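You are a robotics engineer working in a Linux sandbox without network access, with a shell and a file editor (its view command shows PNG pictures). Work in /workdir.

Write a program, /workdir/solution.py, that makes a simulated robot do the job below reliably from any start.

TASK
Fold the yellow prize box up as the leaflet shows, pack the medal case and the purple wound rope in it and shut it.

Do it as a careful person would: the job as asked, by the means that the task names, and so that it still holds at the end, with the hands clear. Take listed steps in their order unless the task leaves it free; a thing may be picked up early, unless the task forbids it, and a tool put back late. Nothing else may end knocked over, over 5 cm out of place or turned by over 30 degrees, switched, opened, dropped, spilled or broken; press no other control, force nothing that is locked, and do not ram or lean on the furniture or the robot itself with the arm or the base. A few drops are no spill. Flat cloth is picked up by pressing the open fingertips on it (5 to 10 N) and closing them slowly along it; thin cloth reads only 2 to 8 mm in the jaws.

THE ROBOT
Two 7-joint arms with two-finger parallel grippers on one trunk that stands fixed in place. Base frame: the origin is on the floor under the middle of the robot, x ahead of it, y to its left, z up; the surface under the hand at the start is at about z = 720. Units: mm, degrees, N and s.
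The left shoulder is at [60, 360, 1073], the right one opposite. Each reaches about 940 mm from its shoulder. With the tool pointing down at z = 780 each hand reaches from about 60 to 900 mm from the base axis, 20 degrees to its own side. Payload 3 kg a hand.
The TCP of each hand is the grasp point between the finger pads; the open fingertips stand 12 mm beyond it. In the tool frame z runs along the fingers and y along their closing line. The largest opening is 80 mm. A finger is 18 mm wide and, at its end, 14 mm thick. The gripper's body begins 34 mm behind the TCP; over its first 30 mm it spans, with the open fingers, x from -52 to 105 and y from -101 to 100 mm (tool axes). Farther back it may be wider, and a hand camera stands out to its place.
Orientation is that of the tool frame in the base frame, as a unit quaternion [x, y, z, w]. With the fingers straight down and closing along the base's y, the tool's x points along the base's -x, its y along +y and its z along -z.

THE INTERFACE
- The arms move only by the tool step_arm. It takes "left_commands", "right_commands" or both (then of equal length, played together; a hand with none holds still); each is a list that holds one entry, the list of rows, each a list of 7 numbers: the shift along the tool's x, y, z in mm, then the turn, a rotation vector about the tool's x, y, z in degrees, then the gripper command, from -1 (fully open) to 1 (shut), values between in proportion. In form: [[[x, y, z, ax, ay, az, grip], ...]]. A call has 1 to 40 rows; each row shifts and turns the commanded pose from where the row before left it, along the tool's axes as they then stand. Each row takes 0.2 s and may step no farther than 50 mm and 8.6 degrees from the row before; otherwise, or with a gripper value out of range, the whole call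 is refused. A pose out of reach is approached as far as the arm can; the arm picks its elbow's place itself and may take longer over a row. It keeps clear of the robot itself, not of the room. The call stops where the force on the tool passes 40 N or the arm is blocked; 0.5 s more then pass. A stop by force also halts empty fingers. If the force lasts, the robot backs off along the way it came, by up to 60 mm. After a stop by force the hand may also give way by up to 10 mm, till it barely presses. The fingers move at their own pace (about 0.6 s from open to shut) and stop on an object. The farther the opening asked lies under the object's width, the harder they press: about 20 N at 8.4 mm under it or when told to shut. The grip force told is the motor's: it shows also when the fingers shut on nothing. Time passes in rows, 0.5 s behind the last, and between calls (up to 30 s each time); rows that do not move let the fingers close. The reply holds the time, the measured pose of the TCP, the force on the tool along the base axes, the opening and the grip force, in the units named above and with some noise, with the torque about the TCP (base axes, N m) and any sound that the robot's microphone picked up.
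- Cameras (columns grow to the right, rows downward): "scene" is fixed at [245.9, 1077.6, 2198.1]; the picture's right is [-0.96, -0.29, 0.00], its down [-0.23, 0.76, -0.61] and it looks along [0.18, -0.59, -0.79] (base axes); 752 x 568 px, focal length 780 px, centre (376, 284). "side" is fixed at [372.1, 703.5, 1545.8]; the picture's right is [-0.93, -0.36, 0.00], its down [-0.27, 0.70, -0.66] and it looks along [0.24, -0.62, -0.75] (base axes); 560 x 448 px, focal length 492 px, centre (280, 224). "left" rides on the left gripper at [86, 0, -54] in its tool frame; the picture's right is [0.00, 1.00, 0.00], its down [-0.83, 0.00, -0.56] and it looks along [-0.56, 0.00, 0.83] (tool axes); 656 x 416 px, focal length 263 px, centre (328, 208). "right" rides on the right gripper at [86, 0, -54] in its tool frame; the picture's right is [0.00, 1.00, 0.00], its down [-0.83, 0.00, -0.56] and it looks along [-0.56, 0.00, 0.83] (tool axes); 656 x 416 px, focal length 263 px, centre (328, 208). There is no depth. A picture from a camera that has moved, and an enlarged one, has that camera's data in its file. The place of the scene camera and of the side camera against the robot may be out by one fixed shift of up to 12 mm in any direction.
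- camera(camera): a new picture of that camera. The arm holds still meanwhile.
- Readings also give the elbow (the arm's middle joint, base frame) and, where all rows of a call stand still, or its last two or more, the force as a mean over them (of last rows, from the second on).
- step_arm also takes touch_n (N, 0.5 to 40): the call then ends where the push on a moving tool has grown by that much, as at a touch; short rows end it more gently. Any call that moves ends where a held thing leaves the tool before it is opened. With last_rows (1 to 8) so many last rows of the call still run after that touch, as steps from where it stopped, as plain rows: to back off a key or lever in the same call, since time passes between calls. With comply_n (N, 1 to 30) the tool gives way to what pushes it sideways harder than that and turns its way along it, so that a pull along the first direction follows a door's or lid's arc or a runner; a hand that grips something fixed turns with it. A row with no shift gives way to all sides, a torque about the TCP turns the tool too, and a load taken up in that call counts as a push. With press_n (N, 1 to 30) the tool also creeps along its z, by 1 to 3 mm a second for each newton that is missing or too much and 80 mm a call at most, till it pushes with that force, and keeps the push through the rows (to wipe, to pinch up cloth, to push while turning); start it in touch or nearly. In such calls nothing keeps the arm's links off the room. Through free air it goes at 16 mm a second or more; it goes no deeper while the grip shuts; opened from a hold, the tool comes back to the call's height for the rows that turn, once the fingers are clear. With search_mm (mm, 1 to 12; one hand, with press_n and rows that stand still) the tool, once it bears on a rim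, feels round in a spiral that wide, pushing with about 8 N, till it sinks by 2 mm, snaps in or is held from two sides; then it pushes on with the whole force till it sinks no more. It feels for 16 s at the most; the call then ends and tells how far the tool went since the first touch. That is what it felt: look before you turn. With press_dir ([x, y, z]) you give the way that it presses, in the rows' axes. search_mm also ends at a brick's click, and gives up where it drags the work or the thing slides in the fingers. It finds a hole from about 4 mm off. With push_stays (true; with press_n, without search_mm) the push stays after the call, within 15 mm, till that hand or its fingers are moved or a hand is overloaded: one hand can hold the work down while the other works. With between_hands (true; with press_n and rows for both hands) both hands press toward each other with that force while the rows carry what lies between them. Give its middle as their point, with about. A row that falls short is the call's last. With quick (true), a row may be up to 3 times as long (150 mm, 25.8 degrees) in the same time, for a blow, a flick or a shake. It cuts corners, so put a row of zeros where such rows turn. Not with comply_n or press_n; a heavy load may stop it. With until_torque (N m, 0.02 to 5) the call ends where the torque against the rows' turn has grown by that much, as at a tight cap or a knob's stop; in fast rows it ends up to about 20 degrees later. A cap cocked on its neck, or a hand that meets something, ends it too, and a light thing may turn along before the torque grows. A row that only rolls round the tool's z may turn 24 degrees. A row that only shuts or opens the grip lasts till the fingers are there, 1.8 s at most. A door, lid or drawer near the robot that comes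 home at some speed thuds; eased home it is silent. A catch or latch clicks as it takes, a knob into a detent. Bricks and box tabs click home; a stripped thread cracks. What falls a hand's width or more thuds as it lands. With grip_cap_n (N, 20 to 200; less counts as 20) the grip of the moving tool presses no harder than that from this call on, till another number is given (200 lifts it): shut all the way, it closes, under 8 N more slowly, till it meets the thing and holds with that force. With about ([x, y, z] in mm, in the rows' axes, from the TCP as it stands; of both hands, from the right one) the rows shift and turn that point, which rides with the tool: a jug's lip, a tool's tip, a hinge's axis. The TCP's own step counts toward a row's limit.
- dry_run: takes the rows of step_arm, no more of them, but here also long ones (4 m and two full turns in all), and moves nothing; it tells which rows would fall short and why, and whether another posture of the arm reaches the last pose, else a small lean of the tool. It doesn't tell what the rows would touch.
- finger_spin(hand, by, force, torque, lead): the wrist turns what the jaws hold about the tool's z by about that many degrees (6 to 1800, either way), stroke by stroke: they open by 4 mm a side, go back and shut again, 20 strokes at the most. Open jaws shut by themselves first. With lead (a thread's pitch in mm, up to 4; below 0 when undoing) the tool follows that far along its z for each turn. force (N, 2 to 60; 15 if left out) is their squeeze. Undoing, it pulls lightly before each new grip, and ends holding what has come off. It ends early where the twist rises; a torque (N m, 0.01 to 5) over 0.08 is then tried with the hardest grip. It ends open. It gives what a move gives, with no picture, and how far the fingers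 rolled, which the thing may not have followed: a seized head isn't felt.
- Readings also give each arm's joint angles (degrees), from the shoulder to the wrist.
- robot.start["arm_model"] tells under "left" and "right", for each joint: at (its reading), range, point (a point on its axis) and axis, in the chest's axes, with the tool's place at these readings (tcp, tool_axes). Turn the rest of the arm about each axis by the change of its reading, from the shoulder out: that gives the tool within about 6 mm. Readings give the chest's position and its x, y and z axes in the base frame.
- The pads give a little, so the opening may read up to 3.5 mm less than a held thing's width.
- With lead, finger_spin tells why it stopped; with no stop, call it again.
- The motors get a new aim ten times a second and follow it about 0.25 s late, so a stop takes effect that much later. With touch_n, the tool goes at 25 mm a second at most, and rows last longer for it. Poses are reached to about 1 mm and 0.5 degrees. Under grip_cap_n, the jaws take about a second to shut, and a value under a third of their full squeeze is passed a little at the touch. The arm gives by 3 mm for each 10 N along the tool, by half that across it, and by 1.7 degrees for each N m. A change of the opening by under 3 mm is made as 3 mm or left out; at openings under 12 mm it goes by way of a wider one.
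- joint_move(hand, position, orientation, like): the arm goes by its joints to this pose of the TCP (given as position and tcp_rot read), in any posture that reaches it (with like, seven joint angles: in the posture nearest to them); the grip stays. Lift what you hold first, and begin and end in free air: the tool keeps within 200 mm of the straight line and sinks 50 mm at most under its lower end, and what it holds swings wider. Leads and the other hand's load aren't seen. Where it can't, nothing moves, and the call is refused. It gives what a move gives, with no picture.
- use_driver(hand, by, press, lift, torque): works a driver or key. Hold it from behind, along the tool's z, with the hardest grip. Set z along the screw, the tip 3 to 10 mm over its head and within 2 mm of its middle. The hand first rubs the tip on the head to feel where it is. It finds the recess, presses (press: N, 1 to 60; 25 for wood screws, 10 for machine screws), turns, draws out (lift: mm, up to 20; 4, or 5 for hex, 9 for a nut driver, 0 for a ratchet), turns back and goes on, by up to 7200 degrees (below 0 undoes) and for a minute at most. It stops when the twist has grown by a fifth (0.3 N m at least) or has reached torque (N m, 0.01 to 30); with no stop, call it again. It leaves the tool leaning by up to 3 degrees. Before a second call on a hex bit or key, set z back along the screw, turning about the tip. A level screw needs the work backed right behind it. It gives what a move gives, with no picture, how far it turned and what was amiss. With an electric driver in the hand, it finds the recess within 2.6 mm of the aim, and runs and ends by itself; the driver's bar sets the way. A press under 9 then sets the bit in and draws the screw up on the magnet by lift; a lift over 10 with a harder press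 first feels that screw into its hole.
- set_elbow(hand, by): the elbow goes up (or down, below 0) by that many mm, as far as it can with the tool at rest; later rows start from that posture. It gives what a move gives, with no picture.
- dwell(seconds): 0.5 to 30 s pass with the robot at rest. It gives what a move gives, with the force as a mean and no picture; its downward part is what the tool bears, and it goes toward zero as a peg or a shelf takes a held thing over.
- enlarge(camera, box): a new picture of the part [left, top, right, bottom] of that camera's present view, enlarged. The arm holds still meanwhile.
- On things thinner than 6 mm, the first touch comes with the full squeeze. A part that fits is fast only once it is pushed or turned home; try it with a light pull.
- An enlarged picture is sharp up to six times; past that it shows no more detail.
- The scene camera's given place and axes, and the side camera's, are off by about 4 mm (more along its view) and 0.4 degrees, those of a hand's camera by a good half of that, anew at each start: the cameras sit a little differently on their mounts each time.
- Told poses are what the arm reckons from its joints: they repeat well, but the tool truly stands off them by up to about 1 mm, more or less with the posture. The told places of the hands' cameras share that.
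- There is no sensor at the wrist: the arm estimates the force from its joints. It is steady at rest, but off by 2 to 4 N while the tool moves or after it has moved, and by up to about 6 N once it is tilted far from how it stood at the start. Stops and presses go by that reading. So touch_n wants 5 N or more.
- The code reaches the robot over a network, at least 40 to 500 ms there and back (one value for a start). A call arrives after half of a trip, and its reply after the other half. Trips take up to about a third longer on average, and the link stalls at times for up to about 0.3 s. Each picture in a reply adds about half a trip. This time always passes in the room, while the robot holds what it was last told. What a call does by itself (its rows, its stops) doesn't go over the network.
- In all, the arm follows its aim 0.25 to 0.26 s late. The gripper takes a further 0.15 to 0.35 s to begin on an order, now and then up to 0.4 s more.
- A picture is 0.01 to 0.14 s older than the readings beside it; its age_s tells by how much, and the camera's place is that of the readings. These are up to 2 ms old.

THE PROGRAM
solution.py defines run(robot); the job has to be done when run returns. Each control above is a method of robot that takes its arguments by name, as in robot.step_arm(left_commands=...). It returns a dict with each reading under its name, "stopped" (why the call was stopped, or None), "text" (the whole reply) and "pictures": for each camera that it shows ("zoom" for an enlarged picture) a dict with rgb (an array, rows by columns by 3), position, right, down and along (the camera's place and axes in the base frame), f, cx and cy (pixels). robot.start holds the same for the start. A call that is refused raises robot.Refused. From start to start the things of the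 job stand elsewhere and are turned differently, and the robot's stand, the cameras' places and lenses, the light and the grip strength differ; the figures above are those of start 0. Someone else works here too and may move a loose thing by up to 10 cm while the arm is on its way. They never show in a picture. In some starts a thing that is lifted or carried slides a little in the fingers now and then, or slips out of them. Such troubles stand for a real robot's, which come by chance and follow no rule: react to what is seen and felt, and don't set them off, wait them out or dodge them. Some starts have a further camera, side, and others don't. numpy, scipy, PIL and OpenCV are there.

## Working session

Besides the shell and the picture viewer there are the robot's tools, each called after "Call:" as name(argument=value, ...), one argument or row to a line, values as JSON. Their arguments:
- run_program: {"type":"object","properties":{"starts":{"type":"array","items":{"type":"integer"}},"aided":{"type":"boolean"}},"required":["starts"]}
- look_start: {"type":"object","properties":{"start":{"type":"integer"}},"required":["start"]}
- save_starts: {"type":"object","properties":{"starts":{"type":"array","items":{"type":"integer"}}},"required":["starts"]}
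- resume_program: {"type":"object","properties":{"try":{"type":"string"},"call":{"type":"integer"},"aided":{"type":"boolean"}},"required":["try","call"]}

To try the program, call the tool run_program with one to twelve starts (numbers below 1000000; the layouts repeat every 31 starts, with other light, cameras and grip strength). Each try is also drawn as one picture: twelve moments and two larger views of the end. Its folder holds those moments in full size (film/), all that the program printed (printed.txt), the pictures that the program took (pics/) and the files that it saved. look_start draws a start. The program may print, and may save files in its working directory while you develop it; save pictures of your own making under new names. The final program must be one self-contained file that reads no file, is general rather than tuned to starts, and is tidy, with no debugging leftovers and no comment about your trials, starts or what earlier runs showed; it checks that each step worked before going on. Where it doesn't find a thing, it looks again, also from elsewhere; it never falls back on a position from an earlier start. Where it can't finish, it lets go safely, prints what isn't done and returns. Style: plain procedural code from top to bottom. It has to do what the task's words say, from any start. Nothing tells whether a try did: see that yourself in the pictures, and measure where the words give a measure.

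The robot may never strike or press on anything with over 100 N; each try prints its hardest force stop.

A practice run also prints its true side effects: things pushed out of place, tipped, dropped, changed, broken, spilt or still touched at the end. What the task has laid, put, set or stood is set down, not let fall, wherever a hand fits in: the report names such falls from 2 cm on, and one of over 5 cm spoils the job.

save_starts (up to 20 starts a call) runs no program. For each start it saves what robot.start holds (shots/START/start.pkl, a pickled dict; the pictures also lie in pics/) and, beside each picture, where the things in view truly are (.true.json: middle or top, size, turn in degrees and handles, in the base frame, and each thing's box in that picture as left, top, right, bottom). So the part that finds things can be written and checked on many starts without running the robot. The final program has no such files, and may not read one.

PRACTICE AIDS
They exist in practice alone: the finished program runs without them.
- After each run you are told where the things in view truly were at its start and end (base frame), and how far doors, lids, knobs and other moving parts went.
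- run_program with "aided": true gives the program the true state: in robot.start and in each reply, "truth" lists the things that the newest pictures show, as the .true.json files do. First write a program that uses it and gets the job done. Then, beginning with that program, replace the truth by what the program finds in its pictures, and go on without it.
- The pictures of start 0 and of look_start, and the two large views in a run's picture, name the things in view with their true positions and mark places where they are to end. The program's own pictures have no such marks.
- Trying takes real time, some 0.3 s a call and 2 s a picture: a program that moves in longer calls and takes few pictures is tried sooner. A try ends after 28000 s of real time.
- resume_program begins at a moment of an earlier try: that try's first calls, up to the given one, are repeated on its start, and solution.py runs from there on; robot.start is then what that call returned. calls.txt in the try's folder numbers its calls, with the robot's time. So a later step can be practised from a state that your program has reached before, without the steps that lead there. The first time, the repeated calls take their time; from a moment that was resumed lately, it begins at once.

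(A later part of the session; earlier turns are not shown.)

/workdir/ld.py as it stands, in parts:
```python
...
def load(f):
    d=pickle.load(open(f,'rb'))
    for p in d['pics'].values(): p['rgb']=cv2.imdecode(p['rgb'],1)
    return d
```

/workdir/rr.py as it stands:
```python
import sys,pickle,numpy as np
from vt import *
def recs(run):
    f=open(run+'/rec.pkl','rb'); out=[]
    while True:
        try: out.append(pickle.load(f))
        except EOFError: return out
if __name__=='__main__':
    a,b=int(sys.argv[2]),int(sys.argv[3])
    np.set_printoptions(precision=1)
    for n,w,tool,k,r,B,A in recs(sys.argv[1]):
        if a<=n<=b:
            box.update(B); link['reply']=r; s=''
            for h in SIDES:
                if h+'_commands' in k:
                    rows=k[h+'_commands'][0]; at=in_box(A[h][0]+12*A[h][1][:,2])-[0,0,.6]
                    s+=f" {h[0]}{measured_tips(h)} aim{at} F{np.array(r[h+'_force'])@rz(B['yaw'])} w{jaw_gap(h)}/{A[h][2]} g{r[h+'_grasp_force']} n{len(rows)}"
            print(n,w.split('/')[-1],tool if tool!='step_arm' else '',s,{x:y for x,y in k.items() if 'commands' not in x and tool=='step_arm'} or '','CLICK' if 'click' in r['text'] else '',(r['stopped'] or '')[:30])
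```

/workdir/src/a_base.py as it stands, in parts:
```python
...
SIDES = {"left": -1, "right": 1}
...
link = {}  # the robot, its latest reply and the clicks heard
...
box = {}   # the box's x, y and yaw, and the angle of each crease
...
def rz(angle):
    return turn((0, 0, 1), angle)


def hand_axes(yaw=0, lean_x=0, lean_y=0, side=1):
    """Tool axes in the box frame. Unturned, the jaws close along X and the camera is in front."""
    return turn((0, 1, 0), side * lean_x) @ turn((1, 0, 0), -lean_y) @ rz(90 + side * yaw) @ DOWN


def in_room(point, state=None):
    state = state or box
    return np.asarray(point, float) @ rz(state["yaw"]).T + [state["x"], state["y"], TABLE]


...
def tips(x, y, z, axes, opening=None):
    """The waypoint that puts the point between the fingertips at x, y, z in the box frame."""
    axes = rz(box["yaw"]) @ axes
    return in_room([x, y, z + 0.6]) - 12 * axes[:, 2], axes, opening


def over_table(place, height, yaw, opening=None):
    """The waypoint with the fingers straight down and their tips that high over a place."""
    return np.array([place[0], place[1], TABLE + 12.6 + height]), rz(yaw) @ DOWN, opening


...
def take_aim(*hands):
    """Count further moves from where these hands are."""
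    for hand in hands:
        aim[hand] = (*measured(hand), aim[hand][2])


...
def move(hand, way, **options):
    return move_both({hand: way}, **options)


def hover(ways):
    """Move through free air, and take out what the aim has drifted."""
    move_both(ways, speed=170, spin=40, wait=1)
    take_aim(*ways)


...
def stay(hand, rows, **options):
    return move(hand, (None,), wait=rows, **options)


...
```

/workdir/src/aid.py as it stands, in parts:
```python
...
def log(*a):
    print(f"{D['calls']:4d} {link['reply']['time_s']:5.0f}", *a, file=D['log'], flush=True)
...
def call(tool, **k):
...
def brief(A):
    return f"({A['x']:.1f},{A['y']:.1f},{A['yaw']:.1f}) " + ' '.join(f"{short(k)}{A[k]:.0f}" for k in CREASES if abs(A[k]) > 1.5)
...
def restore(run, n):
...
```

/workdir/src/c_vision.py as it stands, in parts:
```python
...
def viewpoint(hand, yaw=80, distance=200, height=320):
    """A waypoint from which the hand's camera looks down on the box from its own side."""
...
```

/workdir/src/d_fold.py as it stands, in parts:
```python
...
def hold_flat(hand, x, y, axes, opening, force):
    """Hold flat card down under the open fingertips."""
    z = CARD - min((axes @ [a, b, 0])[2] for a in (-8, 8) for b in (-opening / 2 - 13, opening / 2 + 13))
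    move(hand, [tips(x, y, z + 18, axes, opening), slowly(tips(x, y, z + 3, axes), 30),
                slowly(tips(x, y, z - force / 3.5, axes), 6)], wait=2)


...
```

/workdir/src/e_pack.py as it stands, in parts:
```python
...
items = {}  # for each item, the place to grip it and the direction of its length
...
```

```bash
cd /workdir; python3 rr.py runs/110_start124 56 90 | cut -c1-110 | grep -v change_post | head -30; cat >> src/aid.py <<'E'
def qs(tag=''):
    r = link['reply']; log('   q', tag, *[f"{h[0]}{np.round(r[h+'_joint angles']).astype(int)} F{np.array(r[h+'_force'])} e{np.round(r[h+'_elbow']).astype(int)}" for h in SIDES])
E
cat > src/t1.py <<'E'
def job(robot):
    restore('110_start124', 81); box.update(pickle.load(open('/workdir/runs/110_start124/d009.pkl','rb'))['found']); log(brief(box))
    holding = hand_axes(-180, 0, 18)
    hover({"left": tips(-20, 8, 60, holding, 80), "right": tips(55, -145, 60, hand_axes(-90), 0)}); qs('hover')
    hold_flat("left", -20, 8, holding, 80, 21); qs('hold')
    for k in range(3):
        try: stay('right', 20)
        except Miss: pass
        qs('stay')
    move('left', tips(-20, 8, 60, holding, 80)); qs('up')
    call('set_elbow', hand='left', by=-120); take_aim('left'); qs('elbow')
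    hold_flat("left", -20, 8, holding, 80, 21); qs('hold')
    for k in range(3):
        try: stay('right', 20)
        except Miss: pass
        qs('stay')
    move('left', tips(-20, 8, 60, holding, 80)); qs('up')
    hover({hand: viewpoint(hand) for hand in SIDES})
    for yaw in (-28, 0, 28):
        hover({hand: over_table(in_room((0, 30, 0))[:2] + (rz(yaw) @ [0, -115 * side, 0])[:2], 20, side * 90 + yaw, 0) for hand, side in SIDES.items()}); qs(yaw)
E
./b src/aid.py src/cmp.py src/t1.py; grep -n "slide_blank (" runs/110_start124/log.txt | cut -c1-80
```

```text
57 hover   l[-43.7 134.7  79.2] aim[-44.4 136.1  79.4] F[ 0.7 -0.2 -1.7] w0.0/0 g22.0 n15 r[ 45.1 -76.4  79.1]
58 slide_blank   l[-44.4 135.9   5.6] aim[-44.4 136.1   3.9] F[ 0.4 -1.   1.4] w0.0/0 g22.4 n12 r[ 44.1 -76.1 
59 slide_blank   l[-97.7  55.7   5.7] aim[-97.9  56.3   3.9] F[1.6 1.  0.3] w0.0/0 g22.2 n25 r[126.9   9.4   5
60 hover   l[-98.3  55.7 136.7] aim[-97.7  55.7 137.8] F[ 0.6 -0.7 -1.5] w0.0/0 g22.5 n5 r[125.6   9.1 136.1] 
61 hover   l[-173.3  149.3  320. ] aim[-174.1  148.4  320. ] F[ 0.3  0.1 -1. ] w79.8/80 g0.0 n15 r[ 130.3 -101
66 hover   l[-13.7 145.4  79.3] aim[-14.2 144.1  79.4] F[-0.4 -2.4 -1.4] w0.0/0 g23.0 n13 r[ 15.2 -84.6  79.8]
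67 slide_blank   l[-13.9 144.2   5.4] aim[-14.2 144.1   3.9] F[-1.6 -0.8  3.7] w0.0/0 g22.4 n12 r[ 14.2 -83.8 
68 slide_blank   l[-18.2 143.2   6.3] aim[-47.2 126.2   3.9] F[-0.4 -1.6 -0.3] w0.0/0 g23.0 n7 r[ 19.  -82.3  
69 hover   l[-17.2 143.5 137.2] aim[-18.2 143.2 137.8] F[ 0.1 -0.8 -2.4] w0.0/0 g22.5 n5 r[ 19.1 -83.4 136. ] 
70 hover   l[-86.4 229.8 320.4] aim[-87.  230.1 320. ] F[-0.4 -0.2  0. ] w80.1/80 g0.0 n12 r[  19.8 -148.4  32
75 hover   l[-12.4 144.9  79. ] aim[-12.6 144.3  79.4] F[-0.9 -0.1 -1.5] w0.0/0 g22.7 n13 r[ 11.2 -85.4  78.9]
76 slide_blank   l[-12.9 143.8   5.7] aim[-12.6 144.3   3.9] F[-0.7 -0.9  2.9] w0.0/0 g23.1 n12 r[ 12.6 -83.8 
77 slide_blank   l[-41.1 131.5   5.4] aim[-41.5 131.3   3.9] F[ 2.9 -0.1  2.4] w0.0/0 g22.4 n7 r[ 43.6 -82.4  
78 hover   l[-41.7 130.5 136.2] aim[-41.1 131.5 137.8] F[ 0.7 -0.7 -1. ] w0.0/0 g22.6 n5 r[ 44.1 -82.6 136.5] 
79 hover   l[-81.5 233.1 320. ] aim[-81.4 232.7 320. ] F[ 0.2 -0.   0.1] w79.8/80 g0.2 n13 r[  14.8 -149.1  32
84 hover   l[-21.7   8.   59.7] aim[-20.   8.  60.] F[ 0.5 -2.4 -0.7] w79.8/80 g0.1 n12 r[  56.6 -145.6   60. 
85 peel_flap   r[  55.5 -140.6    3.6] aim[  55.  -141.3    3. ] F[ 1.3  1.4 -0.7] w0.0/0 g23.1 n5   
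86 peel_flap   r[  55.2 -140.6   -0.5] aim[  55.  -141.3   -4. ] F[0.5 0.8 0.2] w0.0/0 g22.8 n6 {'touch_n': 5}
87 peel_flap   r[  55.9 -141.4   -0.6] aim[  55.  -141.3   -0.2] F[ 2.1  0.8 -1.8] w0.0/0 g22.4 n1   
88 hold_flat   l[-19.1   7.5   5.2] aim[-20.    8.   -0.7] F[-4.5  0.8 13.5] w79.8/80 g0.2 n15   
89 peel_flap   r[  54.7 -137.6    0. ] aim[  55.  -137.3   -0.2] F[ 2.2  0.2 -3. ] w0.0/0 g22.8 n2   
90 peel_flap   r[  55.9 -135.4    0.4] aim[  55.  -137.3   -0.2] F[ 2.8 -7.9  0.4] w0.0/0 g22.9 n7 {'press_n':
8:  40    71 d4 make_room/slide_blank (500,41,-50)  0.96 err(-0.1,1.1,0.0)  
9:  49    88 d5 make_room/slide_blank (485,30,-51)  0.97 err(0.2,0.7,0.1)  
12:  65   121 d8 slide_blank (512,19,-16)  0.96 err(-0.5,1.1,0.0)  
15:  74   137 d9 slide_blank (512,17,-14)  0.96 err(-0.4,1.0,0.1)  
16:  83   154 d10 slide_blank (510,11,-5)  0.96 err(-0.6,1.0,-0.0)  
```

```bash
cd /workdir; sed -i 's/d009/d010/' src/t1.py; ./b src/aid.py src/cmp.py src/t1.py
```

```text
(no output)
```

Call:
resume_program(
  try="110_start124",
  call=81,
)

```text
start 124: the program ran to its end; ended at 209 s after 16 calls; force stops 1, the hardest at 40 N; side effects: none; picture: runs/114_start124/film.png
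truly, at the start (base frame, mm): yellow prize box middle [582.0, 120.0, 721.0], turned -52.0 degrees; medal case middle [542.0, -258.0, 728.0], turned 31.0 degrees; yellow prize box inside top [585.0, 122.0, 723.0], turned -52.0 degrees; purple wound rope middle [705.0, 406.0, 736.0], turned -161.0 degrees; scrap tray middle [559.0, 720.0, 737.0], turned -90.0 degrees; yellow prize box right inner wall middle [711.0, -46.0, 721.0], turned to 0.0 degrees (shut 90.0, open 0.0); yellow prize box right wall top middle [689.0, -17.0, 721.0], turned to 0.0 degrees (shut 90.0, open 0.0); yellow prize box right front ear middle [590.0, -32.0, 721.0], turned to -0.0 degrees (shut 90.0, open 0.0); leaflet middle [939.0, -187.0, 853.0], turned -99.0 degrees; yellow prize box right outer wall middle [666.0, 12.0, 721.0], turned to -0.0 degrees (shut 90.0, open 0.0); yellow prize box right back ear middle [728.0, 76.0, 721.0], turned to 0.0 degrees (shut 90.0, open 0.0); yellow prize box front wall middle [512.0, 65.0, 721.0], turned to 0.0 degrees (shut 90.0, open 0.0); wheel middle [649.0, 970.0, 886.0], turned -90.0 degrees; wheel middle [650.0, 970.0, 850.0], turned -90.0 degrees
truly, at the end (base frame, mm): yellow prize box middle [511.0, 10.0, 722.0], turned -5.0 degrees; medal case middle [599.0, -310.0, 728.0], turned 90.0 degrees; yellow prize box inside top [511.0, 14.0, 723.0], turned -5.0 degrees; purple wound rope middle [705.0, 406.0, 736.0], turned -161.0 degrees; yellow prize box right front ear middle [627.0, -88.0, 722.0], turned to 0.1 degrees (shut 90.0, open 0.0); yellow prize box front wall middle [503.0, -79.0, 722.0], turned to 0.0 degrees (shut 90.0, open 0.0); yellow prize box left lid wing middle [410.0, 196.0, 722.0], turned to 0.3 degrees (shut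 90.0, open 0.0); yellow prize box left back ear middle [395.0, 108.0, 722.0], turned to 0.3 degrees (shut 90.0, open 0.0); yellow prize box back wall middle [519.0, 99.0, 722.0], turned to 0.0 degrees (shut 90.0, open 0.0); yellow prize box lid middle [526.0, 186.0, 722.0], turned to -0.0 degrees (shut 90.0, open 0.0); yellow prize box right outer wall middle [647.0, -2.0, 722.0], turned to 0.0 degrees (shut 90.0, open 0.0); yellow prize box right wall top middle [684.0, -6.0, 722.0], turned to -0.0 degrees (shut 90.0, open 0.0); yellow prize box tuck flap middle [534.0, 269.0, 722.0], turned to 0.1 degrees (shut 90.0, open 0.0); yellow prize box left outer wall middle [374.0, 22.0, 722.0], turned to 0.0 degrees (shut 90.0, open 0.0); yellow prize box right inner wall middle [720.0, -9.0, 722.0], turned to -0.0 degrees (shut 90.0, open 0.0); yellow prize box right back ear middle [643.0, 86.0, 722.0], turned to 0.2 degrees (shut 90.0, open 0.0)
truly, parts that move: yellow prize box right inner wall turns from 90 (shut) to 0 (open) degrees: 0 at the start, 0 to 0 on the way, -0 at the end; yellow prize box right wall top turns from 90 (shut) to 0 (open) degrees: 0 at the start, 0 to 0 on the way, -0 at the end; yellow prize box right front ear turns from 90 (shut) to 0 (open) degrees: -0 at the start, -0 to 0.1 on the way, 0.1 at the end; yellow prize box right outer wall turns from 90 (shut) to 0 (open) degrees: -0 at the start, -0 to -0 on the way, 0 at the end; yellow prize box right back ear turns from 90 (shut) to 0 (open) degrees: 0 at the start, 0 to 0.2 on the way, 0.2 at the end; yellow prize box front wall turns from 90 (shut) to 0 (open) degrees: 0 at the start, 0 to 0 on the way, 0 at the end; yellow prize box left outer wall turns from 90 (shut) to 0 (open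) degrees: -0 at the start, -0.1 to -0 on the way, 0 at the end; yellow prize box left wall top turns from 90 (shut) to 0 (open) degrees: 0 at the start, 0 to 0 on the way, -0 at the end
```

```bash
cd /workdir; W=220 ./lg runs/114*
```

```text
== runs/114_start124
  81   154 (510.1,11.0,-5.1) 
  82   157    q hover l[ -1  34  34 132  -6  12 -63] F[-0.5 -1.4 -1.4] e[ 294  319 1298] r[-10  32  31 127 -35  29  53] F[ 1.9  1.5 -0.5] e[ 293 -356 1302]
  83   161    q hold l[  4  42  27 129  -8   7 -62] F[-3.7  0.3 12.9] e[ 321  302 1261] r[ -9  32  31 127 -35  29  53] F[ 2.3  1.6 -1. ] e[ 293 -356 1302]
  84   166    q stay l[  4  42  27 129  -8   7 -62] F[-3.4  0.3 12.9] e[ 321  302 1260] r[ -9  32  31 127 -35  29  53] F[ 2.1  1.7 -1. ] e[ 293 -356 1302]
  85   171    q stay l[  4  42  27 129  -8   7 -62] F[-3.4  0.2 12.9] e[ 321  302 1260] r[ -9  32  31 127 -35  29  53] F[ 2.3  1.7 -0.7] e[ 293 -356 1302]
  86   176    q stay l[  4  42  27 129  -8   7 -62] F[-3.1  0.  12.7] e[ 321  302 1260] r[ -9  32  31 127 -35  29  53] F[ 2.3  1.7 -0.7] e[ 293 -356 1302]
  87   177    q up l[ -1  34  34 132  -6  12 -62] F[ 0.5 -0.9 -2. ] e[ 293  319 1298] r[ -9  32  31 127 -35  29  53] F[ 2.2  1.8 -0.9] e[ 293 -356 1302]
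  88   180    q elbow l[-34  63  62 126 -73  36 -18] F[ 1.1 -1.9 -1.4] e[ 348  467 1185] r[ -9  32  31 127 -35  29  53] F[ 1.9  1.8 -0.8] e[ 293 -356 1301]
  89   183    q hold l[-30  67  56 122 -79  32 -17] F[-1.4  1.4 12.7] e[ 363  454 1152] r[ -9  32  31 127 -35  29  53] F[ 2.4  2.3 -1.1] e[ 293 -356 1301]
  90   188    q stay l[-30  67  56 122 -79  32 -17] F[-1.3  1.3 12.7] e[ 363  454 1152] r[ -9  32  31 127 -35  29  53] F[ 2.1  2.1 -1. ] e[ 293 -356 1301]
  91   193    q stay l[-30  67  56 122 -79  32 -17] F[-1.1  1.2 12.9] e[ 363  454 1152] r[ -9  32  31 127 -35  29  53] F[ 2.3  2.  -1. ] e[ 293 -356 1301]
  92   198    q stay l[-30  67  56 122 -79  32 -17] F[-1.1  0.9 12.7] e[ 363  454 1152] r[ -9  32  31 127 -35  29  53] F[ 2.   2.2 -1. ] e[ 293 -356 1301]
  93   200    q up l[-34  63  62 126 -74  36 -18] F[ 0.  -1.5 -1.8] e[ 348  468 1183] r[ -9  32  31 127 -35  29  53] F[ 1.6  2.9 -1.2] e[ 293 -356 1301]
  95   206    q -28 l[-38  64  60 118 -77  54 -50] F[ 1.   0.1 -0.9] e[ 342  490 1174] r[ -2  37  32 131 -50  25  10] F[ 0.3  0.7 -0.2] e[ 306 -324 1285]
  96   207    q 0 l[-42  59  60 128 -79  48 -17] F[-0.2 -1.8 -0.9] e[ 324  504 1201] r[-10  43  38 124 -53  32 -22] F[2.5 0.7 0.8] e[ 327 -355 1261]
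  97   209    q 28 l[-42  55  59 136 -82  45  19] F[-0.6 -1.3 -0.9] e[ 318  494 1222] r[-12  50  42 112 -54  39 -54] F[ 1.4  2.6 -1.4] e[ 348 -364 1226]
  97   209 END
```

```bash
cd /workdir; ls; cat b; wc -l src/*.py; cat src/a_base.py src/b_model.py
```

```text
__pycache__
an
b
dev
dump.py
emu.py
gaps.py
geo.py
handshape.py
ld.py
lg
m
mk.sh
mo.py
mock.py
mont.py
p1.py
p2.py
p3.py
p4.py
pics
plan.py
rect.py
rr.py
runs
s1.py
scan.py
sheet.py
shots
sm
solution.py
src
start0
sub.py
tfit.py
top.py
v1.py
v2.py
v3.py
v4.py
v5.py
vt.py
zz.py
cat src/[a-g]_*.py "$@" > solution.py; python3 -m py_compile solution.py
  252 src/a_base.py
   84 src/aid.py
   56 src/b_model.py
  339 src/c_vision.py
   32 src/cmp.py
  407 src/d_fold.py
  213 src/e_pack.py
  165 src/f_shut.py
   66 src/g_main.py
   20 src/t1.py
    5 src/tell.py
   36 src/truth.py
 1675 total
"""Fold up the yellow prize box, pack the medal case and the rope in it, and shut it.

Box frame: the origin is under the middle of the box's floor, X runs to its right wall, Y to its
back wall and the lid, Z up. A side is +1 for right and -1 for left. Units are mm, degrees and N.
"""
import re

import cv2
import numpy as np
from scipy.optimize import least_squares
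from scipy.spatial.transform import Rotation

TABLE = 720.0
SIDES = {"left": -1, "right": 1}
DOWN = np.diag([-1.0, 1.0, -1.0])
ELBOW_OUT = [-22, -15, 57, 140, 10, 57, -55]  # postures, as joint angles
ELBOW_UP = [27, -15, 8, 140, 0, 57, -55]
HAND_LEVEL = [-5, 35, 15, 122, 95, 80, 25]

link = {}  # the robot, its latest reply and the clicks heard
aim = {}   # for each hand, the commanded position, axes and opening
box = {}   # the box's x, y and yaw, and the angle of each crease


class Miss(Exception):
    """A step did not go as planned."""


def until(done, tries, trouble):
    """Count off the tries at a step while it is not done; it is a Miss if they run out."""
    for _ in range(tries):
        if done():
            return
        yield
    if not done():
        raise Miss(trouble)


# ---------------------------------------------------------------- geometry

def sin(angle):
    return np.sin(np.radians(angle))


def cos(angle):
    return np.cos(np.radians(angle))


def unit(angle):
    return np.array([cos(angle), sin(angle)])


def wrap(angle, middle=0.0, period=360.0):
    return (angle - middle + period / 2) % period - period / 2 + middle


def turn(axis, angle):
    x, y, z = axis
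    cross = np.array([[0, -z, y], [z, 0, -x], [-y, x, 0]], float)
    return np.eye(3) + sin(angle) * cross + (1 - cos(angle)) * cross @ cross


def rz(angle):
    return turn((0, 0, 1), angle)


def hand_axes(yaw=0, lean_x=0, lean_y=0, side=1):
    """Tool axes in the box frame. Unturned, the jaws close along X and the camera is in front."""
    return turn((0, 1, 0), side * lean_x) @ turn((1, 0, 0), -lean_y) @ rz(90 + side * yaw) @ DOWN


def in_room(point, state=None):
    state = state or box
    return np.asarray(point, float) @ rz(state["yaw"]).T + [state["x"], state["y"], TABLE]


def in_box(point):
    return (np.asarray(point, float) - [box["x"], box["y"], TABLE]) @ rz(box["yaw"])


def tips(x, y, z, axes, opening=None):
    """The waypoint that puts the point between the fingertips at x, y, z in the box frame."""
    axes = rz(box["yaw"]) @ axes
    return in_room([x, y, z + 0.6]) - 12 * axes[:, 2], axes, opening


def over_table(place, height, yaw, opening=None):
    """The waypoint with the fingers straight down and their tips that high over a place."""
    return np.array([place[0], place[1], TABLE + 12.6 + height]), rz(yaw) @ DOWN, opening


def slowly(waypoint, speed):
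    return (*waypoint[:3], speed)


# ---------------------------------------------------------------- moving the hands

def hands_for(side):
    """The hand at that side, and the other one."""
    return ("right", "left") if side > 0 else ("left", "right")


def call(tool, **arguments):
    reply = getattr(link["robot"], tool)(**arguments)
    link["reply"] = reply
    link["clicks"] += reply["text"].count("click")
    return reply


def photo(camera):
    return link["robot"].camera(camera=camera)["pictures"][camera]


def measured(hand):
    reply = link["reply"]
    axes = Rotation.from_quat(reply[hand + "_tcp_rot"]).as_matrix()
    return np.array(reply[hand + "_position"], float), axes


def measured_tips(hand):
    position, axes = measured(hand)
    return in_box(position + 12 * axes[:, 2]) - [0, 0, 0.6]


def jaw_gap(hand):
    return link["reply"][hand + "_gripper_width"]


def take_aim(*hands):
    """Count further moves from where these hands are."""
    for hand in hands:
        aim[hand] = (*measured(hand), aim[hand][2])


def lean_and_twist(hand, axes):
    """Tool axes as a lean from the vertical and a twist within the wrist's range."""
    pivot = np.cross([0, 0, -1.0], axes[:, 2])
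    size = np.linalg.norm(pivot)
    lean = pivot / max(size, 1e-9) * np.degrees(np.arctan2(size, -axes[2, 2]))
    rest = Rotation.from_rotvec(-lean, degrees=True).as_matrix() @ axes @ DOWN
    twist = np.degrees(np.arctan2(rest[1, 0], rest[0, 0]))
    return np.array([lean[0], lean[1], wrap(twist, -20 * SIDES[hand])])


def plan_rows(ways, speed, spin):
    """Cut each hand's waypoints into equally many poses, one for each row."""
    poses = {hand: [] for hand in ways}
    last = {hand: aim[hand] for hand in ways}
    for index in range(max(len(way) for way in ways.values())):
        legs, seconds = {}, 0.2
        for hand, way in ways.items():
            point = (*way[min(index, len(way) - 1)], None, None, None)
            goal = tuple(last[hand][k] if point[k] is None else point[k] for k in range(3))
            start = np.r_[last[hand][0], lean_and_twist(hand, last[hand][1])]
            change = np.r_[goal[0], lean_and_twist(hand, goal[1])] - start
            seconds = max(seconds, np.linalg.norm(change[:3]) / (point[3] or speed),
                          np.linalg.norm(change[3:]) / spin)
            legs[hand], last[hand] = (start, change), goal
        count = int(np.ceil(seconds / 0.2 - 1e-6))
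        for hand, (start, change) in legs.items():
            for row in range(1, count + 1):
                pose = start + change * row / count
                lean = Rotation.from_rotvec([pose[3], pose[4], 0], degrees=True).as_matrix()
                poses[hand].append((pose[:3], lean @ rz(pose[5]) @ DOWN, last[hand][2]))
    return poses


def move_both(ways, speed=120, spin=35, wait=0, **options):
    """Take hands through waypoints (position, axes, opening, speed); what is None stays as it is.

    Returns whether a touch ended the move. Card may come off jaws that are not shut; any other
    stop, or falling short, is a Miss.
    """
    ways = {hand: way if isinstance(way, list) else [way] for hand, way in ways.items()}
    poses = {hand: way + way[-1:] * wait for hand, way in plan_rows(ways, speed, spin).items()}
    for first in range(0, max(len(way) for way in poses.values()), 40):
        commands = {}
        for hand, way in poses.items():
            rows = []
            for position, axes, opening in way[first:first + 40]:
                shift = aim[hand][1].T @ (position - aim[hand][0])
                roll = Rotation.from_matrix(aim[hand][1].T @ axes).as_rotvec(degrees=True)
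                rows.append([*shift.tolist(), *roll.tolist(), float(np.clip(1 - opening / 40, -1, 1))])
                aim[hand] = (position, axes, opening)
            commands[hand + "_commands"] = [rows]
        stopped = call("step_arm", **commands, **options)["stopped"]
        if stopped or "press_n" in options:
            take_aim(*ways)
        if stopped and "left the tool" in stopped:
            row = first + int(re.search(r"row (\d+)", stopped)[1])
            rest = {hand: way[min(row, len(way) - 1):] for hand, way in poses.items()}
            if any(way[0][2] == 0 for way in rest.values()):
                raise Miss(stopped)
            return move_both(rest, speed, spin, **options)
        if stopped and "touch_n" in options:
            return True
        if stopped:
            raise Miss(stopped)
    for hand in ways:
        if np.linalg.norm(measured(hand)[0] - aim[hand][0]) > 14:
            take_aim(hand)
            raise Miss(f"the {hand} hand fell short")
    return False


def move(hand, way, **options):
    return move_both({hand: way}, **options)


def hover(ways):
    """Move through free air, and take out what the aim has drifted."""
    move_both(ways, speed=170, spin=40, wait=1)
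    take_aim(*ways)


def shifted(hand, x=0, y=0, z=0):
    """The waypoint that far from the hand's aim, along the box's axes."""
    return (aim[hand][0] + rz(box["yaw"]) @ [x, y, z],)


def along(hand, direction):
    """A direction of the box frame in the tool's axes."""
    return (aim[hand][1].T @ rz(box["yaw"]) @ direction).tolist()


def stay(hand, rows, **options):
    return move(hand, (None,), wait=rows, **options)


def set_jaws(hand, opening, wait=3, **options):
    move(hand, (None, None, opening), wait=wait, **options)


def change_posture(hand, waypoint, posture):
    """Go to a waypoint by the joints, in the posture nearest to the given one."""
    try:
        call("joint_move", hand=hand, position=waypoint[0].tolist(),
             orientation=Rotation.from_matrix(waypoint[1]).as_quat().tolist(), like=posture)
    except link["robot"].Refused:
        move(hand, waypoint)
    take_aim(hand)


def rise(hands, height):
    """Lift hands straight up till their TCP is at least that high over the table."""
    take_aim(*hands)
    ways = {hand: (np.r_[aim[hand][0][:2], TABLE + height],) for hand in hands
            if aim[hand][0][2] < TABLE + height - 5}
    if ways:
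        hover(ways)


# ---------------------------------------------------------------- the blank

CARD = 2.8
BLANK_MIDDLE = (0, 50, 0)


def blank_panels():
    """Each panel's parent, a point of its crease, the way out from there, and its flat outline."""
    def both_halves(half):
        return half + [(-x, y) for x, y in reversed(half)]

    panels = {
        "floor": (None, None, None, both_halves([(103.2, -55.5), (103.2, 55.5)])),
        "front wall": ("floor", (0, -55.5), (0, -1), both_halves([(100, -55.5), (100, -122.3)])),
        "back wall": ("floor", (0, 55.5), (0, 1), both_halves([(100, 55.5), (100, 122.5)])),
        "lid": ("back wall", (0, 122.5), (0, 1), both_halves([(92, 122.5), (92, 230.2)])),
        "tuck flap": ("lid", (0, 230.2), (0, 1),
                      both_halves([(86.8, 230.2), (86.8, 271), (81.2, 285), (66.5, 290.2)])),
    }
    ear = [(100, 59), (145, 59), (150.8, 64), (150.8, 104.6), (125.4, 118.5), (100, 120)]
    outer = [(103.2, -55.5), (113, -57), (170.3, -57), (170.3, 57), (113, 57), (103.2, 55.5)]
    top = [(170.3, -53), (177.1, -53), (177.1, 53), (170.3, 53)]
    inner = [(177.1, -53), (241.6, -49.8), (241.6, 49.8), (177.1, 53)]
    wing = [(92, 125), (100, 125.5), (110, 129.6), (125.4, 139.8), (139.3, 155.5), (149.3, 170.5),
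            (149.3, 202.8), (92, 222.8)]
    for name, side in SIDES.items():
        for part, parent, outline in (
                ("front ear", "front wall", [(x, -y) for x, y in ear]), ("back ear", "back wall", ear),
                ("outer wall", "floor", outer), ("wall top", name + " outer wall", top),
                ("inner wall", name + " wall top", inner), ("lid wing", "lid", wing)):
            outline = [(side * x, y) for x, y in outline]
            panels[f"{name} {part}"] = (parent, (outline[0][0], 0), (side, 0), outline)
    return panels


PANELS = blank_panels()
CREASES = [name for name in PANELS if name != "floor"]


def folded(state):
    """For each panel, the turn and the shift that take its flat points to the folded ones."""
    places = {"floor": (np.eye(3), np.zeros(3))}
    for name in CREASES:
        parent, crease, out, _ = PANELS[name]
        axes, shift = places[parent]
        pivot = np.array([*crease, CARD / 2])
        fold = turn((out[1], -out[0], 0), state[name])
        places[name] = (axes @ fold, axes @ (pivot - fold @ pivot) + shift)
    return places


def on_panel(name, x, y, state=None):
    axes, shift = folded(state or box)[name]
    return axes @ [x, y, CARD / 2] + shift
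```

```bash
cd /workdir; cat src/c_vision.py
```

```text
# ---------------------------------------------------------------- pictures

POSE = {"x": 20, "y": 20, "yaw": 10}  # how far a fit may take the box from where it begins
mounts = {hand: np.zeros(6) for hand in SIDES}  # the shift and turn of each camera off its told place


def project(view, points):
    """The pixels at which points of the room show."""
    seen = (points - view["position"]) @ view["axes"].T - mounts[view["hand"]][:3]
    seen = seen + np.cross(np.radians(mounts[view["hand"]][3:]), seen)
    return seen[:, :2] / np.maximum(seen[:, 2:], 5) * view["f"] + view["centre"]


def on_level(view, pixels, height):
    """The places, that high over the table, which show at these pixels."""
    rays = np.c_[(pixels - view["centre"]) / view["f"], np.ones(len(pixels))]
    rays = (rays - np.cross(np.radians(mounts[view["hand"]][3:]), rays)) @ view["axes"]
    eye = view["position"] + mounts[view["hand"]][:3] @ view["axes"]
    return eye[:2] + rays[:, :2] * (TABLE + height - eye[2]) / np.minimum(rays[:, 2:], -0.05)


def table_grid(xs, ys):
    return np.array([(x, y, TABLE) for x in xs for y in ys])


def sample(image, pixels):
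    pixels = pixels.astype(np.float32)
    return cv2.remap(image, pixels[..., 0], pixels[..., 1], cv2.INTER_LINEAR)


def fill(image, pixels, value):
    cv2.fillConvexPoly(image, cv2.convexHull(np.round(pixels * 16).astype(np.int32)), value, shift=4)


def unhidden(view):
    """The part of a picture that no hand hides."""
    clear = np.zeros(view["rgb"].shape[:2], np.float32)
    clear[2:-2, 2:-2] = 1
    for hand in SIDES:
        position, axes = measured(hand)
        gap = jaw_gap(hand) / 2
        parts = [[(x, s * (gap + y), z) for x in (-11, 11) for y, z in ((-2, 14), (-2, -7), (17, 14), (30, -22),
                                                                         (30, -40), (6, -40))] for s in (-1, 1)]
        if hand != view["hand"]:
            parts += [[(x, y, z) for x in (-35, 35) for y in (-105, 105) for z in (-30, -150)],
                      [(x, y, z) for x in (-60, 115) for y in (-30, 30) for z in (-40, -100)],
                      [(x, y, z) for x in (-55, 55) for y in (-55, 55) for z in (-110, -270)]]
        for part in parts:
            points = position + np.array(part) @ axes.T
            if ((points - view["position"]) @ view["axes"][2]).min() > 10:
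                fill(clear, project(view, points), 0)
    return clear


def look(hand):
    """A picture from that hand's camera, balanced so that the table is grey, and sorted by colour."""
    picture = photo(hand)
    rgb = picture["rgb"].astype(np.float32)
    view = {"hand": hand, "rgb": rgb, "position": np.array(picture["position"], float), "f": picture["f"],
            "axes": np.array([picture[name] for name in ("right", "down", "along")], float),
            "centre": np.array([picture["cx"], picture["cy"]]) - 0.5}
    view["clear"] = unhidden(view)
    table = project(view, table_grid(np.arange(440, 710, 8), np.arange(-400, 470, 8)))[None]
    grey = sample(rgb, table)[sample(view["clear"], table) == 1]
    grey = grey[np.ptp(grey, axis=1) < 0.35 * grey.max(1)]
    if len(grey) > 50:
        rgb *= np.median(grey[:, 1:2] / grey, axis=0)
    red, green, blue = rgb.transpose(2, 0, 1)
    view["chroma"] = np.maximum(np.minimum(red, green) - blue, 0)
    view["yellow"] = np.clip((view["chroma"] / (rgb.max(2) + 8) - 0.3) / 0.14, 0, 1)
    view["bluish"] = (blue - green) / (rgb.max(2) + 15)
    neutral = cv2.dilate((view["bluish"] > 0.2).astype(np.uint8), np.ones((3, 3), np.uint8))
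    view["votes"] = ((2 * view["yellow"] - 1) * view["clear"] * (1 - neutral))[::2, ::2].ravel()
    view["weight"] = np.maximum(view["votes"], 0)
    view["shade"] = view["weight"] * np.log(red + green + 10)[::2, ::2].ravel()
    return view


# ---------------------------------------------------------------- finding the box

def faces(view, state):
    """From far to near, each panel's name and its outline, on the face turned to the camera."""
    eye = (view["position"] - in_room((0, 0, 0), state)) @ rz(state["yaw"])
    found = []
    for name, (axes, shift) in folded(state).items():
        top = (eye - shift) @ axes[:, 2] > CARD / 2
        flat = np.c_[PANELS[name][3], np.full(len(PANELS[name][3]), CARD * top)]
        corners = flat @ axes.T + shift
        found.append((-np.linalg.norm(corners.mean(0) - eye), name, flat, corners))
    found.sort(key=lambda face: face[0])
    pixels = project(view, in_room(np.vstack([face[3] for face in found]), state))
    outlines = np.split(pixels, np.cumsum([len(face[3]) for face in found])[:-1])
    return [(name, flat, outline) for (_, name, flat, _), outline in zip(found, outlines)]


def drawn(view, state, step=1):
    """The box as the camera would see it: each pixel holds the number of its panel, or 0."""
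    image = np.zeros(view["clear"][::step, ::step].shape, np.uint8)
    for number, (_, _, outline) in enumerate(faces(view, state), 1):
        fill(image, outline / step, number)
    return image


def likeness(views, state):
    """How well a state covers the yellow in the pictures, with an even shade on each panel."""
    total = 0
    for view in views:
        panel = drawn(view, state, 2).ravel()
        inside = np.flatnonzero(panel)
        weight, shade = (np.bincount(panel[inside], view[name][inside]) for name in ("weight", "shade"))
        spread = (view["shade"][inside] ** 2 / (view["weight"][inside] + 1e-6)).sum()
        spread -= (shade ** 2 / (weight + 1e-6)).sum()
        total += view["votes"][inside].sum() - 2 * spread
    return total


def climb(views, state, steps):
    """Change the named parts of a state by these steps, then by finer ones, while it gets more alike."""
    best = likeness(views, state)
    for scale in (1, 0.5, 0.25):
        better = True
        while better:
            better = False
            for name, step in steps.items():
                for sign in (-1, 1):
                    trial = {**state, name: state[name] + sign * step * scale}
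                    score = likeness(views, trial)
                    if score > best + 1:
                        state, best, better = trial, score, True
    return state


def sweep_creases(views, state, creases):
    for name in creases:
        least = -30 if "ear" in name or "lid" in name or name == "tuck flap" else 0
        most = 95 if name in ("lid", "back wall", "front wall") or "ear" in name else 125
        trials = [state] + [{**state, name: float(angle)} for angle in range(least, most + 1, 5)]
        state = max(trials, key=lambda trial: likeness(views, trial) - 0.05 * abs(trial[name] - state[name]))
    return state


def search_table(views, state):
    """Try the box at every yaw over the largest patch of yellow."""
    def middle(view, mask):
        return on_level(view, np.argwhere(mask * view["clear"])[::5, ::-1], 0).mean(0)

    patches = []
    for view in views:
        count, patch, sizes, _ = cv2.connectedComponentsWithStats((view["yellow"] > 0.5).astype(np.uint8))
        if count > 1:
            patches.append((sizes[1:, 4].max(), view, patch == 1 + sizes[1:, 4].argmax()))
    if not patches:
        return state
    _, view, patch = max(patches, key=lambda entry: entry[0])
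    target = middle(view, patch)
    trials = []
    for yaw in range(-180, 180, 10):
        trial = {**state, "x": target[0], "y": target[1], "yaw": float(yaw)}
        for _ in range(2):
            mask = drawn(view, trial) > 0
            if (mask * view["clear"]).any():
                trial["x"], trial["y"] = np.array([trial["x"], trial["y"]]) + target - middle(view, mask)
        trials.append(trial)
    trials.sort(key=lambda trial: -likeness(views, trial))
    trials = [climb(views, trial, {"x": 10, "y": 10, "yaw": 5}) for trial in trials[:3]]
    return max(trials, key=lambda trial: likeness(views, trial))


def match_edges(view, state, reach):
    """Look for the yellow's rim across the box's outline.

    Returns, for each panel, points of its outline with the pixels found and their normals, and
    how many points were looked for.
    """
    panel = drawn(view, state).astype(np.float32)
    clear = cv2.erode(view["clear"], np.ones((2 * reach + 3,) * 2, np.uint8))
    offsets = np.arange(-reach - 1, reach + 1.1, 0.5)
    matches, wanted = {}, 0
    for number, (name, flat, outline) in enumerate(faces(view, state), 1):
        way, flat_way = np.roll(outline, -1, 0) - outline, np.roll(flat, -1, 0) - flat
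        lengths = np.linalg.norm(way, axis=1)
        places = [(k, part) for k, length in enumerate(lengths) for part in np.arange(3, length - 2, 3) / length]
        if not places:
            continue
        edge, part = np.array([k for k, _ in places]), np.array([[part] for _, part in places])
        pixels, points = outline[edge] + part * way[edge], flat[edge] + part * flat_way[edge]
        normals = way[edge, ::-1] * [1, -1] / lengths[edge, None]
        normals *= np.sign(((pixels - outline.mean(0)) * normals).sum(1, keepdims=True))
        across = pixels[:, None] + normals[:, None] * offsets[:, None]
        panels = sample(panel, across)
        rim = ((panels[:, offsets >= 2] == 0).all(1) & (panels[:, offsets == -1.5] == number).all(1)
               & (sample(clear, pixels[None])[0] == 1))
        chroma = sample(view["chroma"], across)
        drop = np.maximum(chroma[:, :-4] - chroma[:, 4:], 0) * (1 - sample(view["yellow"], across + 2.5 * normals[:, None])[:, 2:-2])
        near = np.abs(offsets[2:-2] - offsets[2:-2][drop.argmax(1)][:, None]) <= 1.5
        drop = np.maximum(chroma[:, :-4] - chroma[:, 4:], 0) ** 2 * near
        found = pixels + normals * ((drop @ offsets[2:-2]) / (drop.sum(1) + 1e-6))[:, None]
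        good = rim & (drop.max(1) > 10 ** 2)
        wanted += rim.sum()
        if good.any():
            matches[name] = (points[good], found[good], normals[good])
    return matches, wanted


def edge_errors(views, matches, state):
    places = folded(state)
    errors = [np.zeros(0)]
    for view, found in zip(views, matches):
        if found:
            points = np.vstack([flat @ places[name][0].T + places[name][1] for name, (flat, _, _) in found.items()])
            pixels, normals = (np.vstack([match[k] for match in found.values()]) for k in (1, 2))
            errors.append(((project(view, in_room(points, state)) - pixels) * normals).sum(1))
    return np.concatenate(errors)


def fit_outline(views, state, slack, with_mounts=False):
    """Fit the state's parts, each within about its slack, to the box's outline in the pictures.

    Returns the state and the share of the outline that lies where it says.
    """
    start = np.array([state[name] for name in slack])
    spread = np.r_[list(slack.values()), ([2.5] * 3 + [0.25] * 3) * 2 * with_mounts]
    change = np.zeros(len(spread))
    before = dict(mounts)

    def changed(change):
        for hand, shift in zip(SIDES, (change * spread)[len(slack):].reshape(-1, 6)):
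            mounts[hand] = before[hand] + shift
        return {**state, **dict(zip(slack, start + (change * spread)[:len(slack)]))}

    for reach in (6, 4, 3):
        matches, wanted = zip(*(match_edges(view, changed(change), reach) for view in views))

        def errors(change):
            off = edge_errors(views, matches, changed(change))
            return np.r_[0.25 * reach * np.arctan(off / (0.3 * reach)), change]

        change = least_squares(errors, change, method="lm", xtol=1e-4, ftol=1e-4).x
    state = changed(change)
    return state, (np.abs(edge_errors(views, matches, state)) < 1.5).sum() / max(sum(wanted), 60)


def fit_box(views, state, creases):
    pose = {"x": 8, "y": 8, "yaw": 4}
    state = sweep_creases(views, climb(views, state, pose), creases)
    if creases:
        state = climb(views, sweep_creases(views, climb(views, state, pose), creases), dict.fromkeys(creases, 4))
    slack = {name: 3.0 if name in creases else 0.7 for name in CREASES if name in creases or 10 < state[name] != 90}
    fitted, share = fit_outline(views, state, {**POSE, **slack})
    return {**state, **{name: fitted[name] for name in (*POSE, *creases)}}, share


def locate_box(hands, creases):
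    """Find the box from where the hands are. Returns whether it was made out."""
    views = [look(hand) for hand in hands]
    state, share = fit_box(views, box, creases)
    if share < 0.8:
        state, share = max((state, share), fit_box(views, search_table(views, box), creases), key=lambda fit: fit[1])
    if share < 0.6:
        state, share = fit_box(views, state, [name for name in CREASES if name in creases or box[name] != 90])
        if share < 0.75:
            return False
    box.update(state)
    return True


# ---------------------------------------------------------------- looking

def viewpoint(hand, yaw=80, distance=200, height=320):
    """A waypoint from which the hand's camera looks down on the box from its own side."""
    side = SIDES[hand]
    middle = np.clip(in_room(BLANK_MIDDLE if box["back wall"] < 45 else (0, 20, 0))[:2], [420, -130], [600, 150])
    place = middle - distance * unit(side * yaw)
    place[1] = middle[1] - side * max(abs(place[1] - middle[1]), 150)
    return over_table(place, height, side * yaw, 80)


def go_to_viewpoints(*stand):
    hover({hand: viewpoint(hand, *stand) for hand in SIDES})
    for hand in SIDES:
        change_posture(hand, viewpoint(hand, *stand), ELBOW_OUT)


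def survey(*creases):
    """Lift the hands to their viewpoints; find the box anew, with the angles of these creases."""
    rise(SIDES, 150 if box["back wall"] < 25 else 270)
    for stand in ((80, 200, 320), (60, 260, 400), (100, 170, 400)):
        go_to_viewpoints(*stand)
        if locate_box(SIDES, creases):
            return
    raise Miss("the box is not to be seen")


def go_to_side_viewpoints(x=220, y=-40, z=240, lean=70):
    hover({hand: tips(side * x, y, z, hand_axes(-90, lean, 0, side), 80) for hand, side in SIDES.items()})


def survey_from_sides(*creases):
    """The same for hands that are held level; the back wall and the lid are always measured."""
    hover({hand: tips(side * 230, -6, max(measured_tips(hand)[2], 130), hand_axes(-90, 86, 0, side), 80)
           for hand, side in SIDES.items()})
    for stand in ((), (290, -70, 300, 65), (250, 0, 300, 55)):
        go_to_side_viewpoints(*stand)
        if locate_box(SIDES, ("lid", "back wall", *creases)):
            return
    raise Miss("the box is not to be seen")


def find_table_edge(views):
    """The x at which the bright table top begins."""
    xs, ys = np.arange(240, 520, 2), np.arange(-300, 301, 10)
    steps = []
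    for view in views:
        pixels = project(view, table_grid(xs, ys)).reshape(len(xs), len(ys), 2)
        bright = np.log(sample(view["rgb"][..., 2], pixels) + 20)
        usable = sample(view["clear"] * (view["yellow"] < 0.9), pixels) == 1
        steps.append(np.minimum(bright[4:] - bright[:-4], 0.5) * usable[4:] * usable[:-4])
    return float(xs[2 + np.hstack(steps).sum(1).argmax()])


def first_look():
    """Find the blank, use it to true up the cameras, and note the items. Returns the table's edge."""
    rise(SIDES, 300)
    for height in (320, 400, 360):
        go_to_viewpoints(80, 200, height)
        views = [look(hand) for hand in SIDES]
        box.update(search_table(views, box))
        for stand in ((105, 170, 250), (20, 250, 280), (60, 200, 320)):
            hover({hand: viewpoint(hand, *stand) for hand in SIDES})
            views += [look(hand) for hand in SIDES]
        state, share = fit_outline(views, climb(views, box, {"x": 4, "y": 4, "yaw": 2}), POSE, with_mounts=True)
        if share > 0.8:
            box.update(state)
            share_out_items(views)
            return find_table_edge(views)
        mounts.update({hand: np.zeros(6) for hand in SIDES})
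    raise Miss("the views of the blank do not agree")
```

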